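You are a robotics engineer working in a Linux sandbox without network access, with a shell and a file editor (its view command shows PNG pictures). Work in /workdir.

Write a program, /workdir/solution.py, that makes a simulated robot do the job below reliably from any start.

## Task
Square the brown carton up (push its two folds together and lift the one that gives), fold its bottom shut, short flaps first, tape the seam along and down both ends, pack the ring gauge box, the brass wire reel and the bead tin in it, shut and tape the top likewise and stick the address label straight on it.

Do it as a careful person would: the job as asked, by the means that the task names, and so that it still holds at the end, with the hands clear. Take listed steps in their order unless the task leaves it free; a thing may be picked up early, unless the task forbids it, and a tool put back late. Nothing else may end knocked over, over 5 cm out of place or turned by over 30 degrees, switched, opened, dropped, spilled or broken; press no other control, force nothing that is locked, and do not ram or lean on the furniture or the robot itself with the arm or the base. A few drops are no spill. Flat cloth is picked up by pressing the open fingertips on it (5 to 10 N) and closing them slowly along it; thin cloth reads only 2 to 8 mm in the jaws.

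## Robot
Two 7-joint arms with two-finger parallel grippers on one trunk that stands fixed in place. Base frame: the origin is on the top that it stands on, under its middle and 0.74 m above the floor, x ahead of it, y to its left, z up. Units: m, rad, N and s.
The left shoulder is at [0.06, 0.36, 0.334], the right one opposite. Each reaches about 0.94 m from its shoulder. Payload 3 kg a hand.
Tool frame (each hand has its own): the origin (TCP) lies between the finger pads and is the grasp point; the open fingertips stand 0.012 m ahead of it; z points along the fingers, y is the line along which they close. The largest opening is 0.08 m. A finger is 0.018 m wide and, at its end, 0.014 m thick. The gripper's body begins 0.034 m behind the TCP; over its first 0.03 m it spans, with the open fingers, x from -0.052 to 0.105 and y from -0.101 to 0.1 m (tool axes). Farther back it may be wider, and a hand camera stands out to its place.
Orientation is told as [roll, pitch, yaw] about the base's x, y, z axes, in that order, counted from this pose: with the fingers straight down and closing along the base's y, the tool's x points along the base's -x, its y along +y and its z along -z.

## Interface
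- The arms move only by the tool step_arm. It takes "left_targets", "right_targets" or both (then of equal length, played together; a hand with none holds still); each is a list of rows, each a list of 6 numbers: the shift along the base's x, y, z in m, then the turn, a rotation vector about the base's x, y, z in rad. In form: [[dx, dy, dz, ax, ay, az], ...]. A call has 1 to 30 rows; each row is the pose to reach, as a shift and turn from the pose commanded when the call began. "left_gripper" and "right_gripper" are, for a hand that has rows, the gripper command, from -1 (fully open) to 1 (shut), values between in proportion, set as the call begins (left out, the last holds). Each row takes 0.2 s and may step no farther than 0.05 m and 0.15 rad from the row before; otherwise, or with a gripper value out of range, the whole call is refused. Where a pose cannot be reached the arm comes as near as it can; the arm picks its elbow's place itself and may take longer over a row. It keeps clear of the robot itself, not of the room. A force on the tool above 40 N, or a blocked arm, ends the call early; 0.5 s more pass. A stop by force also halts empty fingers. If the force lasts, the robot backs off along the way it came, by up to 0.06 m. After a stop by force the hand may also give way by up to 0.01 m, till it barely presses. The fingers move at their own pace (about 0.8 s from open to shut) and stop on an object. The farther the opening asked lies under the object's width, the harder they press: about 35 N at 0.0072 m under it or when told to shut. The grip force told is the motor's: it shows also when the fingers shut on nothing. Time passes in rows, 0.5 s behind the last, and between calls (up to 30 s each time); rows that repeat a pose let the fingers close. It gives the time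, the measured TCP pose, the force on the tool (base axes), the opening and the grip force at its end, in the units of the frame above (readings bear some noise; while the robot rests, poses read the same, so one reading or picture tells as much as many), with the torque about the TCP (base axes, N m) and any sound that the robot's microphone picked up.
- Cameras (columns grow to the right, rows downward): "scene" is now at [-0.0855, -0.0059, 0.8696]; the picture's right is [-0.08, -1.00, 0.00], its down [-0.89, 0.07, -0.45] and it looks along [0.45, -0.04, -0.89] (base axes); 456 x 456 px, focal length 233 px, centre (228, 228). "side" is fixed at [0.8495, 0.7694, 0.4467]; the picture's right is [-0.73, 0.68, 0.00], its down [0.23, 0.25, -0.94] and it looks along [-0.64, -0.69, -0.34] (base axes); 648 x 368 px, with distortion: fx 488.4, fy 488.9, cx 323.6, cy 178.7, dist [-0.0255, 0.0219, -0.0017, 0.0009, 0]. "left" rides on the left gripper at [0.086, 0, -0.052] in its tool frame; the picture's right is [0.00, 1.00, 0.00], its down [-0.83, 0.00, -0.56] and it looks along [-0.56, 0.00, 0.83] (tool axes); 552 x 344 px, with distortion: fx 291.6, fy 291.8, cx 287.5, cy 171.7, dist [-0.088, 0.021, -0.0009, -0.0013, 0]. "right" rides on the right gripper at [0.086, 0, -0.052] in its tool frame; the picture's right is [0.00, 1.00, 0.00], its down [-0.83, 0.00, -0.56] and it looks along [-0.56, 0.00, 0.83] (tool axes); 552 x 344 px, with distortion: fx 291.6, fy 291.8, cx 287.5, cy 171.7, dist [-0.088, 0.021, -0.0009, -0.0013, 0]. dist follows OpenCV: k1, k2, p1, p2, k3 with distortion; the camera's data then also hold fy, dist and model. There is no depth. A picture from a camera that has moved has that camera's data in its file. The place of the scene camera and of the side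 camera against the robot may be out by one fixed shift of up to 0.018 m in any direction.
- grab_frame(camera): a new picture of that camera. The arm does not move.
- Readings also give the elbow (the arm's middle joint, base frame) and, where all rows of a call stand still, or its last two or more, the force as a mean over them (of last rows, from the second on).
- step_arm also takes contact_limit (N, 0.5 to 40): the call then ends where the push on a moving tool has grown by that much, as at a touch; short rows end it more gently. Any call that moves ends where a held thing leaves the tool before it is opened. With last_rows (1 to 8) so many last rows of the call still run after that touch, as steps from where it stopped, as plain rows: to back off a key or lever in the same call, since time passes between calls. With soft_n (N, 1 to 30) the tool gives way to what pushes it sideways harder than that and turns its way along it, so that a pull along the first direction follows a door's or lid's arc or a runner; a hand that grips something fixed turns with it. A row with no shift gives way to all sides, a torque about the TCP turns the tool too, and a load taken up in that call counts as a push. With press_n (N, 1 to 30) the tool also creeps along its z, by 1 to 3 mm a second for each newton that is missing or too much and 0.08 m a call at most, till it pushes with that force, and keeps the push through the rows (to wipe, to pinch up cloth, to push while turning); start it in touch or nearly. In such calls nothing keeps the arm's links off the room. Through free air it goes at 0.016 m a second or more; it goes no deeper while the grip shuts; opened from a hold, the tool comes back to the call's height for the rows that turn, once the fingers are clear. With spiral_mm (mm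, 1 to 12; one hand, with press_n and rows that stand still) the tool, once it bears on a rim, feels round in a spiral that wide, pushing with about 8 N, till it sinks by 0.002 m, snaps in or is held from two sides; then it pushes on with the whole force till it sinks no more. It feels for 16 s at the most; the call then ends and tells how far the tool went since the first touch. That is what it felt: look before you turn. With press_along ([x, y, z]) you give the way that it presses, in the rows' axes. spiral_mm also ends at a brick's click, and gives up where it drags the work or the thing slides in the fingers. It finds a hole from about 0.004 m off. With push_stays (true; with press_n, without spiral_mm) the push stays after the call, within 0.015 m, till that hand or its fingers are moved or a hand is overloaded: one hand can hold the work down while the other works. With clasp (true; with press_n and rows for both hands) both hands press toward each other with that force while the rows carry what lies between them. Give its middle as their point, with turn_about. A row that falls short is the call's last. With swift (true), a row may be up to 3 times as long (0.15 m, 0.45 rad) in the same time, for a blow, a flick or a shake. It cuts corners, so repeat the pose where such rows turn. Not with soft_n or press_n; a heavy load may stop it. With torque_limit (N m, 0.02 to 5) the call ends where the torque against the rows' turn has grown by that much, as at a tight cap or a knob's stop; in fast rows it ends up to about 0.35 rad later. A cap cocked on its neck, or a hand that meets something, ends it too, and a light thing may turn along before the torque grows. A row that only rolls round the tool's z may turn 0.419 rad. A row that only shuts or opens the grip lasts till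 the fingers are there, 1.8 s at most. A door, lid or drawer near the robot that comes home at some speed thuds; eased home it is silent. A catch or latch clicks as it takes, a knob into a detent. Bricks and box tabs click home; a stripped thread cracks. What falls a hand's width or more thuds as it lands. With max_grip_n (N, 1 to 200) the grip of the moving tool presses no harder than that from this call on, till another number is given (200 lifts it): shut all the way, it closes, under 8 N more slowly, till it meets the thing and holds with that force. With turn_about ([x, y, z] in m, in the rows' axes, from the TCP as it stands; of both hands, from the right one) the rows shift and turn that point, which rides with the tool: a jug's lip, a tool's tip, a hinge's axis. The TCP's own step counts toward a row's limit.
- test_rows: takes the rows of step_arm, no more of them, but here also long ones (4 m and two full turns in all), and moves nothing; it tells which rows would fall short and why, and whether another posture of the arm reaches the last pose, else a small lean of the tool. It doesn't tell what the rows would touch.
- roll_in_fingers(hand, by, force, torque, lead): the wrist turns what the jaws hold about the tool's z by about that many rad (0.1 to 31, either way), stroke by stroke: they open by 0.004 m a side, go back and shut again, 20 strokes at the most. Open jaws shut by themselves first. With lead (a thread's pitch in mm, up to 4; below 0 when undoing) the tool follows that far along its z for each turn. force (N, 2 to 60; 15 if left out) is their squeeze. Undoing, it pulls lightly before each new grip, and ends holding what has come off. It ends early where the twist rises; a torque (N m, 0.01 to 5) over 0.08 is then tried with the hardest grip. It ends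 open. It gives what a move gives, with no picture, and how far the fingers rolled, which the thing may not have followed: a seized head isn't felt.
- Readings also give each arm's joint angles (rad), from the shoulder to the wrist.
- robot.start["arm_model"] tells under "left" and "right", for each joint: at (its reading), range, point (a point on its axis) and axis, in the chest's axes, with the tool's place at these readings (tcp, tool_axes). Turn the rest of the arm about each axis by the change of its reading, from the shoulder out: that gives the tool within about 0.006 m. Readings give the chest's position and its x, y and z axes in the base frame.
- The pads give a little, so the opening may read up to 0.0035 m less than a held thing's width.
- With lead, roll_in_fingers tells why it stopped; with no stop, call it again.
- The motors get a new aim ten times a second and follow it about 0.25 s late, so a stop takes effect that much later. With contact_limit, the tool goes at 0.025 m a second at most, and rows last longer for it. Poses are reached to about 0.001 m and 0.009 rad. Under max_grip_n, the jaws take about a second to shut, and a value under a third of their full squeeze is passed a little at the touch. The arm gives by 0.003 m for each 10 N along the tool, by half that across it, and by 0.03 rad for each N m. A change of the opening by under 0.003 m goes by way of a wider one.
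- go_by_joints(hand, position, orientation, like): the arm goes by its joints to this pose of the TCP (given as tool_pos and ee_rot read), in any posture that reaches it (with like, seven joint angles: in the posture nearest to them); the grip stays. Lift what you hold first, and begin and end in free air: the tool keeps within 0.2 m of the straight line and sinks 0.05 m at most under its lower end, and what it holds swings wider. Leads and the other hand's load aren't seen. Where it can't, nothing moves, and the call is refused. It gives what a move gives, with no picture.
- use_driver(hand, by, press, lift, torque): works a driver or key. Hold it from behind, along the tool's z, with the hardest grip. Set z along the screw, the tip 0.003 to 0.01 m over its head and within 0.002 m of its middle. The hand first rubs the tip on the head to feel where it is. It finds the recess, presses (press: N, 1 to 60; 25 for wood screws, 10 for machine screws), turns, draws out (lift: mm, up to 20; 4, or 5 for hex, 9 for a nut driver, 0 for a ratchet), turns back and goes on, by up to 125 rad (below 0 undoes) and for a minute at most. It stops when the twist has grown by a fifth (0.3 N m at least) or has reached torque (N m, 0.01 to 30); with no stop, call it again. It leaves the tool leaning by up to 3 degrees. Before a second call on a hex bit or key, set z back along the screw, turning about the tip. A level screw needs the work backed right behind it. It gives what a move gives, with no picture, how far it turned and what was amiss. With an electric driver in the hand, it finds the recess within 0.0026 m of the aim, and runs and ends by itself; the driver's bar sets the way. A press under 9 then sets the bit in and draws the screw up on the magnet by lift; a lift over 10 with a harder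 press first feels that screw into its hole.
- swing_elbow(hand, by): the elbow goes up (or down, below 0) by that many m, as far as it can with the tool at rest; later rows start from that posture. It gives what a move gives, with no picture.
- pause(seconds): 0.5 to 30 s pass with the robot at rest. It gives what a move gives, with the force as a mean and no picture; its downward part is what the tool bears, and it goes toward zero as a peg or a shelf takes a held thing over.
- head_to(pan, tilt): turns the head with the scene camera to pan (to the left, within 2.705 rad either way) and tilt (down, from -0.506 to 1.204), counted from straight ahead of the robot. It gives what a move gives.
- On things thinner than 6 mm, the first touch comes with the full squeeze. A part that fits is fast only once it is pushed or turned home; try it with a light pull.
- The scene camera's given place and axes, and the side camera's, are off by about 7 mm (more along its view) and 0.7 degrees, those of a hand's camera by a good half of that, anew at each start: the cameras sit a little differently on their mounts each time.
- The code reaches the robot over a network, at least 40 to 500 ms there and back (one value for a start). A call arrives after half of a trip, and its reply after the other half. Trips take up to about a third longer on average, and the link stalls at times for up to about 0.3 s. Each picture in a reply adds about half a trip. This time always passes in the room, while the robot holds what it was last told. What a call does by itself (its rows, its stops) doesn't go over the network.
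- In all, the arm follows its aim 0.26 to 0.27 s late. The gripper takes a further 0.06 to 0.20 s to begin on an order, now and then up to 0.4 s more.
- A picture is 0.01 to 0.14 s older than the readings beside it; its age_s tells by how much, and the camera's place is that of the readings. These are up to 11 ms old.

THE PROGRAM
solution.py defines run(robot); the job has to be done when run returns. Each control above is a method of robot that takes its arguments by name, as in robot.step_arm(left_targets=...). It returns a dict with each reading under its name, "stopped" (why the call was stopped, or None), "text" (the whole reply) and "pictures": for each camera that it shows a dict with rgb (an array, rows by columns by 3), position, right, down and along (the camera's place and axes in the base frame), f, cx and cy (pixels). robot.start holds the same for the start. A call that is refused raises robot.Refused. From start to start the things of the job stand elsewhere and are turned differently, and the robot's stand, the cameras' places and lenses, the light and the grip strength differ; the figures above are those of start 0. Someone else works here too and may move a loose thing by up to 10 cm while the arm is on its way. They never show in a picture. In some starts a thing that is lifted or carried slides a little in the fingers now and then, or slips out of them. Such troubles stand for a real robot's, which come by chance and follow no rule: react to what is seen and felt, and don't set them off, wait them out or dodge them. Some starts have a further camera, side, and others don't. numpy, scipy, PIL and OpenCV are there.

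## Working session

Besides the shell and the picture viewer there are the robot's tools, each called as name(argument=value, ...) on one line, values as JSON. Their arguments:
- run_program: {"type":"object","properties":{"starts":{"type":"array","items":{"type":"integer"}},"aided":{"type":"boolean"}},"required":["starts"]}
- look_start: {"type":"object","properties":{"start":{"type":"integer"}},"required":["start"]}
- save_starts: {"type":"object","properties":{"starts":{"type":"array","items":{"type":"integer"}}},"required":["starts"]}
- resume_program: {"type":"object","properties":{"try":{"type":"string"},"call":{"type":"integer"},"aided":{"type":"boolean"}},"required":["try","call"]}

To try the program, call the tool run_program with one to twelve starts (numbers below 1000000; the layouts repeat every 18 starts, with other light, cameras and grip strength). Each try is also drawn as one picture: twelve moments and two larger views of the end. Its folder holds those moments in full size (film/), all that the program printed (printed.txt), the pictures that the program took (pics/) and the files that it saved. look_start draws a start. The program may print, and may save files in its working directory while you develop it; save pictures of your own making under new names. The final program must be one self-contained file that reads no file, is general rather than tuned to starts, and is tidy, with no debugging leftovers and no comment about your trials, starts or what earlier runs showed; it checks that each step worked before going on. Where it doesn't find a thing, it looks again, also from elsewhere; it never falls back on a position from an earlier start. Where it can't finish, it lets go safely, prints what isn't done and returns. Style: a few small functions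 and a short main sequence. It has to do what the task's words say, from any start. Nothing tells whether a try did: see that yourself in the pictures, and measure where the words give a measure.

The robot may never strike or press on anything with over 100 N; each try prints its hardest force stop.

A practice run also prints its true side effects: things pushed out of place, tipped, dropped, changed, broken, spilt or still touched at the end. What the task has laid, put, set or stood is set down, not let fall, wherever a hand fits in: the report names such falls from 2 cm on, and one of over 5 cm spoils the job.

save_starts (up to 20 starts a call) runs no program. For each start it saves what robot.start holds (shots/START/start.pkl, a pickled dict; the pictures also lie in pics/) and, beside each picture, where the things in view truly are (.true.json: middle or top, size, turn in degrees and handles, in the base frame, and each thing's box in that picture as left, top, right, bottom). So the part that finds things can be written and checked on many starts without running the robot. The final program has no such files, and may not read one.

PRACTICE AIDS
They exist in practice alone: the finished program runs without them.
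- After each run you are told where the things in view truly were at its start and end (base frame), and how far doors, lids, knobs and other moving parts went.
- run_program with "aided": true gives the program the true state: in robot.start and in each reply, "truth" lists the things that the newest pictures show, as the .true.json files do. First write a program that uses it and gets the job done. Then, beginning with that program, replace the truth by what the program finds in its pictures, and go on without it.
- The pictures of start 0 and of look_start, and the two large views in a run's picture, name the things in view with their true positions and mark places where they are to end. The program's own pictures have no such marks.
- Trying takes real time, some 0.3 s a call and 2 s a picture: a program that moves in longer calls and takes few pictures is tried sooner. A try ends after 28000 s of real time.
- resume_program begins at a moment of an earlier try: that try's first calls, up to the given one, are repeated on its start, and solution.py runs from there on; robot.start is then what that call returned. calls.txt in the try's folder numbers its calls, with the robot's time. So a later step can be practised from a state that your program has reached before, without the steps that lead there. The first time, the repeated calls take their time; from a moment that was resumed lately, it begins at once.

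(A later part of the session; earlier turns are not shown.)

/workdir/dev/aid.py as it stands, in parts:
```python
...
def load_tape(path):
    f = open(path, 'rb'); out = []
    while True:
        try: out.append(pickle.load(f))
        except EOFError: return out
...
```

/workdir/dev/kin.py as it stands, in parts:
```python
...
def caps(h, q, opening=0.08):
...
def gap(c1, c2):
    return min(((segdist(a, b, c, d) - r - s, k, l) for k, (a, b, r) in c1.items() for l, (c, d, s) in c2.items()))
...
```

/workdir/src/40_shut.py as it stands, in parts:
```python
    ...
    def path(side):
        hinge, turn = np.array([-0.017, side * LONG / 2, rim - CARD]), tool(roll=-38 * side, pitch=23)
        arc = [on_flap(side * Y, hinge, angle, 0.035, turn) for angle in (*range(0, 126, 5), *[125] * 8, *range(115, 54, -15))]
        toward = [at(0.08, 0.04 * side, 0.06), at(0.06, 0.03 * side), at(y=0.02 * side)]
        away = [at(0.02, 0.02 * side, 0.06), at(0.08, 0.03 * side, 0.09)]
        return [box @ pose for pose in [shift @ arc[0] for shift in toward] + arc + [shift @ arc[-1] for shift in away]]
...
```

View /tmp/m.png

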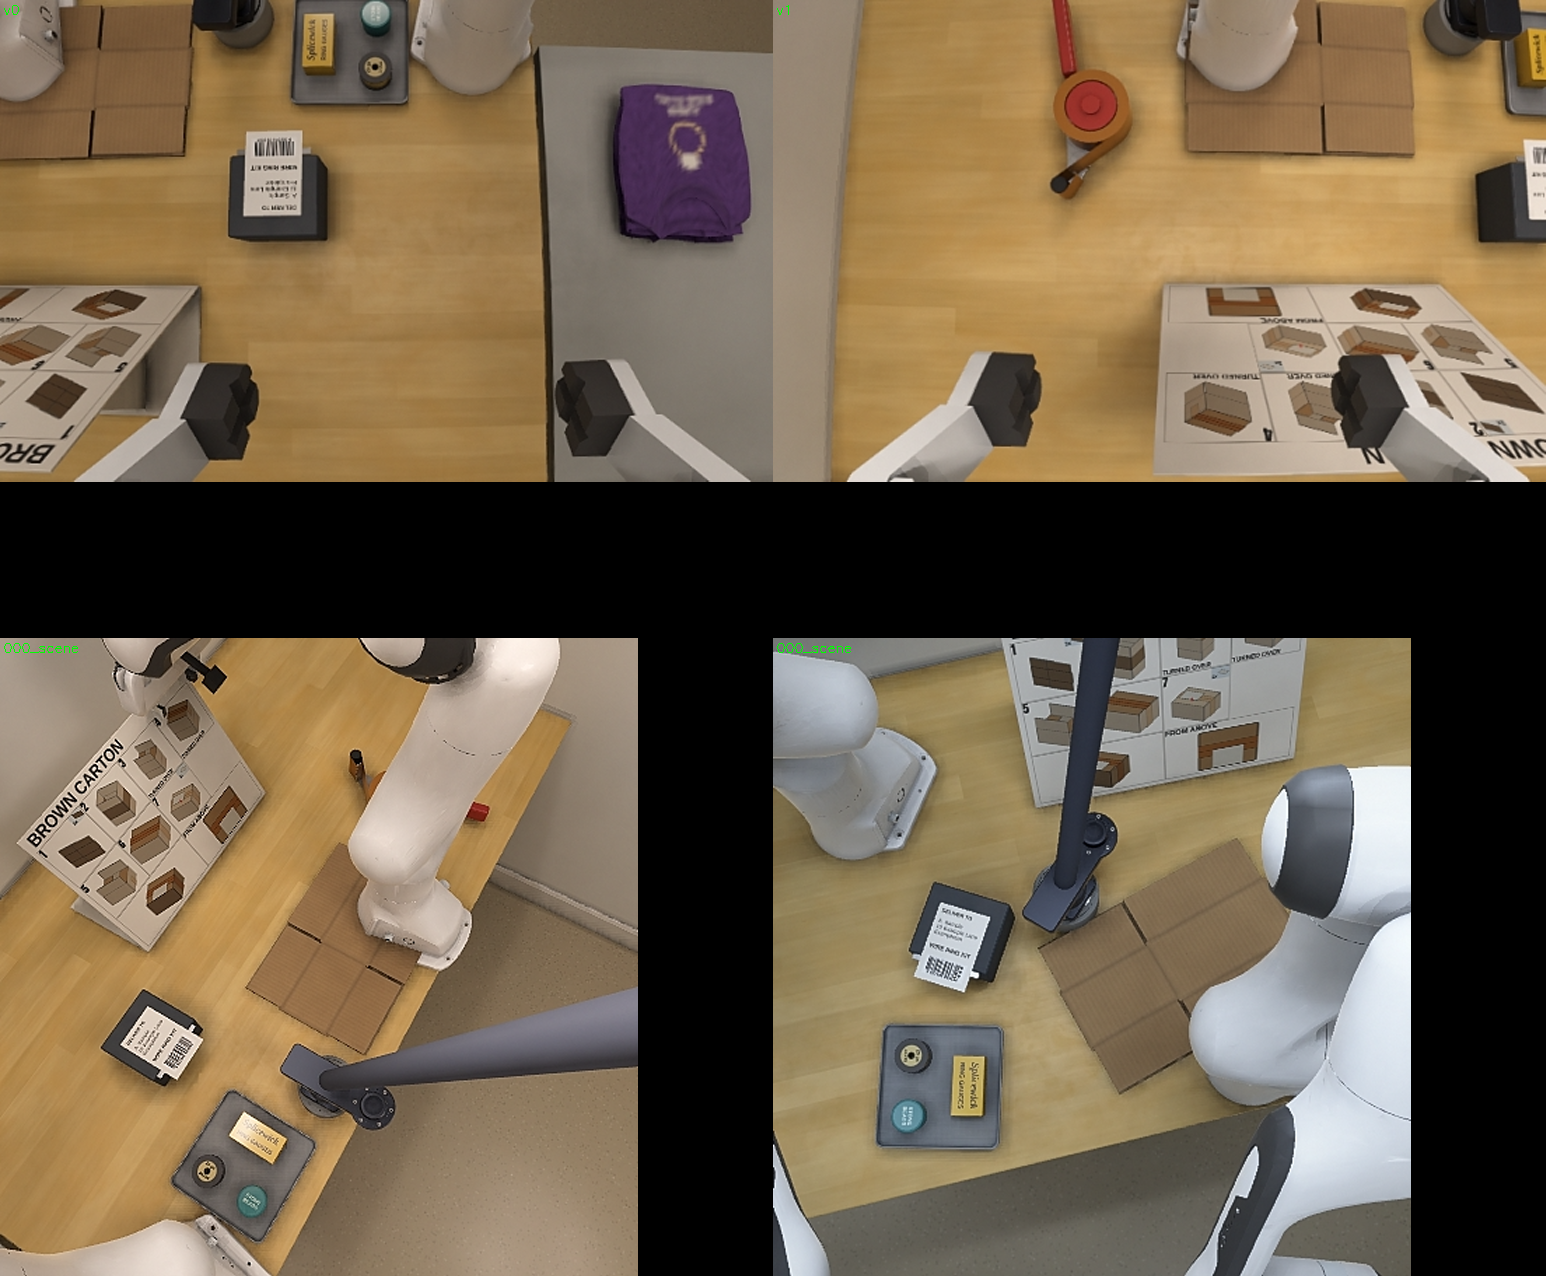

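```bash
which gcc cc g++ clang tcc rustc go 2>/dev/null; python -c "import numba" 2>&1; python -V; pip list 2>/dev/null | head -40; nproc; free -g | head -2; cd /workdir; grep -h "meet\|would" runs/04[1-6]*/log.txt | cut -c1-260 | head -30
```

```text
Traceback (most recent call last):
  File "<string>", line 1, in <module>
    import numba
ModuleNotFoundError: No module named 'numba'
Python 3.13.15
2
               total        used        free      shared  buff/cache   available
Mem:               3           0           3           0           0           3
[105] st17 L p=[0.1682 0.1804 0.2263] F=[0.9 0.5 0.3] T=[-0.0 0.0 0.0] o=0.0501 q=[-1.6 1.6 1.9 3.0 -0.7 1.5 -1.4]  left OOR: row 14 (row 14: the arm would meet the robot's body; short by 0.005 m and 0.0 rad)
[98] st6 R p=[0.2247 0.1114 0.2794] F=[-0.1 -0.3 0.1] T=[0.0 -0.0 -0.0] o=0.0803 q=[0.5 -0.1 0.7 2.4 0.0 0.8 0.8]  right OOR: row 1 (row 1: the arm would meet the other arm; short by 0.013 m and 0.0 rad)
[90] st6 R p=[0.2665 0.134 0.277] F=[-0.1 0.4 0.4] T=[-0.0 -0.1 0.0] o=0.0799 q=[0.5 0.0 0.7 2.2 -0.1 0.9 1.5]  right OOR: row 1 (row 1: the arm would meet the other arm; short by 0.015 m and 0.0 rad)
[108] st6 R p=[0.2645 0.1356 0.2789] F=[-0.1 0.5 0.8] T=[0.0 0.0 0.0] o=0.0799 q=[0.8 0.0 0.4 2.2 -0.1 0.9 1.5]  right OOR: row 1 (row 1: the arm would meet the other arm; short by 0.013 m and 0.0 rad)
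[116] st17 L p=[0.1647 0.1837 0.2361] F=[0.0 0.7 0.0] T=[-0.0 0.0 -0.0] o=0.0499 q=[-1.6 1.7 1.9 3.0 -0.8 1.5 -1.3]  left OOR: row 10 (row 10: the arm would meet the robot's body; short by 0.003 m and 0.0 rad)
[231] st6 R p=[0.2455 0.1251 0.1597] F=[0.3 -0.3 -1.1] T=[0.0 -0.0 0.0] o=0.0799 q=[1.2 0.2 0.1 2.3 -0.2 0.6 1.6]  right OOR: row 4 (row 4: the arm would meet the other arm; short by 0.021 m and 0.0 rad)
[233] st11 R p=[0.2454 0.1253 0.1596] F=[0.2 0.5 -0.6] T=[0.0 0.0 0.0] o=0.0799 q=[1.2 0.2 0.1 2.3 -0.2 0.6 1.6]  right OOR: row 1 (row 1: the arm would meet the other arm; short by 0.012 m and 0.0 rad)
[235] st11 R p=[0.2454 0.1253 0.1596] F=[-0.2 0.2 0.5] T=[0.0 -0.0 0.0] o=0.0799 q=[1.2 0.2 0.1 2.3 -0.2 0.6 1.6]  right OOR: row 1 (row 1: the arm would meet the other arm; short by 0.013 m and 0.0 rad)
[237] st11 R p=[0.2454 0.1253 0.1596] F=[-0.2 0.8 0.0] T=[-0.0 0.0 -0.0] o=0.0799 q=[1.2 0.2 0.1 2.3 -0.2 0.6 1.6]  right OOR: row 1 (row 1: the arm would meet the other arm; short by 0.013 m and 0.0 rad)
[238] st27 L p=[0.3331 0.1909 0.1525] F=[1.0 0.6 1.7] T=[0.0 0.0 -0.1] o=0.08 q=[-0.7 -0.0 1.2 2.6 0.2 1.1 -2.8]  right OOR: row 2 (row 2: the arm would meet the other arm; short by 0.004 m and 0.017 rad)
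[238] st27 R p=[0.2528 0.1188 0.167] F=[-0.6 -0.5 -0.7] T=[-0.0 0.0 -0.0] o=0.0799 q=[1.1 0.2 0.1 2.4 -0.1 0.6 1.4]  right OOR: row 2 (row 2: the arm would meet the other arm; short by 0.004 m and 0.017 rad)
[240] st10 R p=[0.2522 0.1187 0.1713] F=[-0.3 0.0 0.2] T=[0.0 0.0 0.0] o=0.0799 q=[1.1 0.1 0.1 2.4 -0.1 0.6 1.4]  right OOR: row 1 (row 1: the arm would meet the other arm; short by 0.008 m and 0.0 rad)
[242] st10 R p=[0.2523 0.1186 0.1712] F=[0.0 0.6 0.3] T=[0.0 0.0 0.0] o=0.0799 q=[1.1 0.1 0.1 2.4 -0.1 0.6 1.4]  right OOR: row 1 (row 1: the arm would meet the other arm; short by 0.013 m and 0.0 rad)
[244] st10 R p=[0.2523 0.1186 0.1712] F=[0.2 0.9 1.3] T=[0.0 0.0 0.0] o=0.0799 q=[1.1 0.1 0.1 2.4 -0.1 0.6 1.4]  right OOR: row 1 (row 1: the arm would meet the other arm; short by 0.012 m and 0.0 rad)
[229] st6 R p=[0.1974 0.1258 0.1571] F=[-0.3 -0.2 -0.3] T=[-0.0 0.0 -0.0] o=0.0794 q=[1.7 0.2 -0.4 2.4 -0.1 0.6 1.6]  right OOR: row 4 (row 4: the arm would meet the other arm; short by 0.023 m and 0.0 rad)
[231] st11 R p=[0.1975 0.1259 0.1571] F=[0.1 0.6 -0.4] T=[-0.0 -0.0 -0.0] o=0.0794 q=[1.7 0.2 -0.4 2.4 -0.1 0.6 1.6]  right OOR: row 1 (row 1: the arm would meet the other arm; short by 0.013 m and 0.0 rad)
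[233] st11 R p=[0.1975 0.1259 0.1571] F=[-0.6 -0.1 -0.5] T=[-0.0 -0.0 0.0] o=0.0794 q=[1.7 0.2 -0.4 2.4 -0.1 0.6 1.6]  right OOR: row 1 (row 1: the arm would meet the other arm; short by 0.013 m and 0.0 rad)
[235] st11 R p=[0.1975 0.1259 0.1571] F=[0.2 0.1 0.6] T=[0.0 0.0 0.0] o=0.0794 q=[1.7 0.2 -0.4 2.4 -0.1 0.6 1.6]  right OOR: row 1 (row 1: the arm would meet the other arm; short by 0.013 m and 0.0 rad)
[236] st27 L p=[0.2833 0.1821 0.1461] F=[0.5 -0.9 2.7] T=[0.0 0.0 -0.1] o=0.0794 q=[-0.8 -0.6 1.4 2.7 0.7 1.3 -3.3]  right OOR: row 1 (row 1: the arm would meet the other arm; short by 0.006 m and 0.035 rad)
[236] st27 R p=[0.1992 0.1245 0.1581] F=[-0.1 -1.0 1.0] T=[-0.0 -0.0 0.0] o=0.0794 q=[1.7 0.2 -0.4 2.4 -0.1 0.6 1.6]  right OOR: row 1 (row 1: the arm would meet the other arm; short by 0.006 m and 0.035 rad)
[238] st11 R p=[0.1993 0.1245 0.16] F=[0.1 -0.8 0.5] T=[0.0 -0.0 -0.0] o=0.0794 q=[1.7 0.2 -0.4 2.4 -0.1 0.6 1.6]  right OOR: row 1 (row 1: the arm would meet the other arm; short by 0.01 m and 0.0 rad)
[240] st11 R p=[0.1993 0.1246 0.1599] F=[-0.6 -1.0 -0.5] T=[-0.0 0.0 0.0] o=0.0794 q=[1.7 0.2 -0.4 2.4 -0.1 0.6 1.6]  right OOR: row 1 (row 1: the arm would meet the other arm; short by 0.013 m and 0.0 rad)
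[242] st11 R p=[0.1993 0.1246 0.1599] F=[0.5 -0.7 -0.4] T=[-0.0 -0.0 -0.0] o=0.0794 q=[1.7 0.2 -0.4 2.4 -0.1 0.6 1.6]  right OOR: row 1 (row 1: the arm would meet the other arm; short by 0.013 m and 0.0 rad)
[243] st27 L p=[0.2877 0.1849 0.1504] F=[1.8 0.3 2.8] T=[0.1 0.0 -0.0] o=0.0794 q=[-0.8 -0.6 1.4 2.7 0.7 1.4 -3.2]  right OOR: row 1 (row 1: the arm would meet the other arm; short by 0.007 m and 0.035 rad)
[243] st27 R p=[0.2001 0.1234 0.1614] F=[-0.3 -0.1 -0.1] T=[0.0 0.0 -0.0] o=0.0794 q=[1.7 0.2 -0.4 2.4 -0.1 0.6 1.6]  right OOR: row 1 (row 1: the arm would meet the other arm; short by 0.007 m and 0.035 rad)
[245] st10 R p=[0.2001 0.1234 0.1613] F=[0.3 -0.1 0.9] T=[-0.0 -0.0 -0.0] o=0.0794 q=[1.7 0.2 -0.4 2.4 -0.1 0.6 1.6]  right OOR: row 1 (row 1: the arm would meet the other arm; short by 0.013 m and 0.0 rad)
[247] st10 R p=[0.2001 0.1234 0.1613] F=[-0.3 0.4 0.1] T=[0.0 -0.0 -0.0] o=0.0794 q=[1.7 0.2 -0.4 2.4 -0.1 0.6 1.6]  right OOR: row 1 (row 1: the arm would meet the other arm; short by 0.014 m and 0.0 rad)
[249] st10 R p=[0.2001 0.1234 0.1613] F=[-0.2 -0.6 -0.9] T=[0.0 -0.0 0.0] o=0.0794 q=[1.7 0.2 -0.4 2.4 -0.1 0.6 1.6]  right OOR: row 1 (row 1: the arm would meet the other arm; short by 0.012 m and 0.0 rad)
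```

```bash
cd /workdir/dev; cat > /tmp/cal.py <<'E'
import sys; sys.path.insert(0,'/workdir/dev')
import glob,numpy as np
from kin import *
from aid import load_tape
res=[]
for d in sorted(glob.glob('/workdir/runs/04[2-6]_*')):
    try: T=load_tape(d+'/tape.pkl')
    except Exception as e: continue
    best=None; seen=0
    for n,name,r in T:
        if isinstance(r,str) or 'left_joint angles' not in r or name=='grab_frame': continue
        c={h:caps(h,np.array(r[h+'_joint angles']),r[h+'_opening']) for h in ('left','right')}
        lk=lambda c:{k:v for k,v in c.items() if k[0]=='l'}
        g=gap(lk(c['left']),lk(c['right'])); g2=min(gap(c['left'],lk(c['right'])),gap(lk(c['left']),c['right']))
        if 'would meet the other' in r['text']:
            if seen<2: print('STOP',d[-11:],n+1,'%.3f %s-%s'%g,'%.3f %s-%s'%g2)
            seen+=1
        elif not seen: best=min(best or (9,),(g[0],g,g2,n+1)); 
    if best: print('   ok',d[-11:],best[3],'%.3f %s-%s'%best[1],'%.3f %s-%s'%best[2])
E
python /tmp/cal.py
```

```text
   ok 042_start54 203 0.025 l4-l7 0.025 l4-l7
   ok 042_start55 205 0.024 l4-l7 0.024 l4-l7
   ok 042_start56 203 0.023 l4-l7 0.023 l4-l7
   ok 042_start60 203 0.021 l4-l7 0.021 l4-l7
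   ok 042_start63 8 0.147 l2-l7 0.147 l2-l7
   ok 042_start65 58 0.057 l7-l6 0.041 box-l7
   ok 042_start66 207 0.023 l6-l6 0.023 l6-l6
   ok 042_start67 8 0.047 l2-l7 0.047 l2-l7
   ok 043_start52 62 0.057 l7-l6 0.040 box-l7
   ok 043_start65 68 0.056 l7-l6 0.041 box-l7
   ok 043_start66 62 0.054 l7-l6 0.038 box-l7
   ok 044_start56 257 0.020 l4-l6 0.020 l4-l6
   ok 044_start60 276 0.016 l4-l5b 0.016 l4-l5b
   ok 044_start63 263 0.015 l4-l6 0.015 l4-l6
   ok 044_start65 218 0.035 l4-l7 0.035 l4-l7
   ok 044_start67 8 0.047 l2-l7 0.047 l2-l7
   ok 044_start70 212 0.033 l4-l7 0.033 l4-l7
STOP 044_start71 98 0.053 l6-l7 0.048 l7-box
   ok 044_start71 49 0.052 l6-l7 0.049 l7-box
STOP 044_start73 90 0.052 l6-l7 0.048 l7-box
STOP 044_start73 108 0.054 l6-l7 0.048 l7-box
   ok 044_start73 89 0.052 l6-l7 0.048 l7-box
   ok 045_start67 8 0.047 l2-l7 0.047 l2-l7
   ok 045_start71 8 0.127 l2-l7 0.127 l2-l7
   ok 045_start73 8 0.111 l2-l7 0.111 l2-l7
   ok 045_start74 8 0.130 l2-l7 0.128 l1-hand
   ok 045_start78 8 0.126 l2-l7 0.118 l1-hand
   ok 045_start79 8 0.130 l2-l7 0.129 l1-hand
   ok 045_start83 8 0.081 l2-l7 0.045 l1-hand
   ok 045_start85 8 0.047 l2-l7 0.047 l2-l7
   ok 046_start67 8 0.048 l2-l7 0.048 l2-l7
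   ok 046_start71 269 0.009 l4-l6 0.009 l4-l6
   ok 046_start73 270 0.018 l4-l6 0.018 l4-l6
   ok 046_start74 268 0.012 l4-l6 0.012 l4-l6
   ok 046_start78 274 0.013 l4-l5b 0.013 l4-l5b
   ok 046_start79 96 0.055 l4-l7 0.055 l4-l7
STOP 046_start83 231 0.034 l6-l7 0.034 l6-l7
STOP 046_start83 233 0.034 l6-l7 0.034 l6-l7
   ok 046_start83 230 0.009 l6-l6 0.009 l6-l6
STOP 046_start85 229 0.007 l5-l7 0.007 l5-l7
STOP 046_start85 231 0.007 l5-l7 0.007 l5-l7
   ok 046_start85 228 -0.019 l6-l6 -0.019 l6-l6
```

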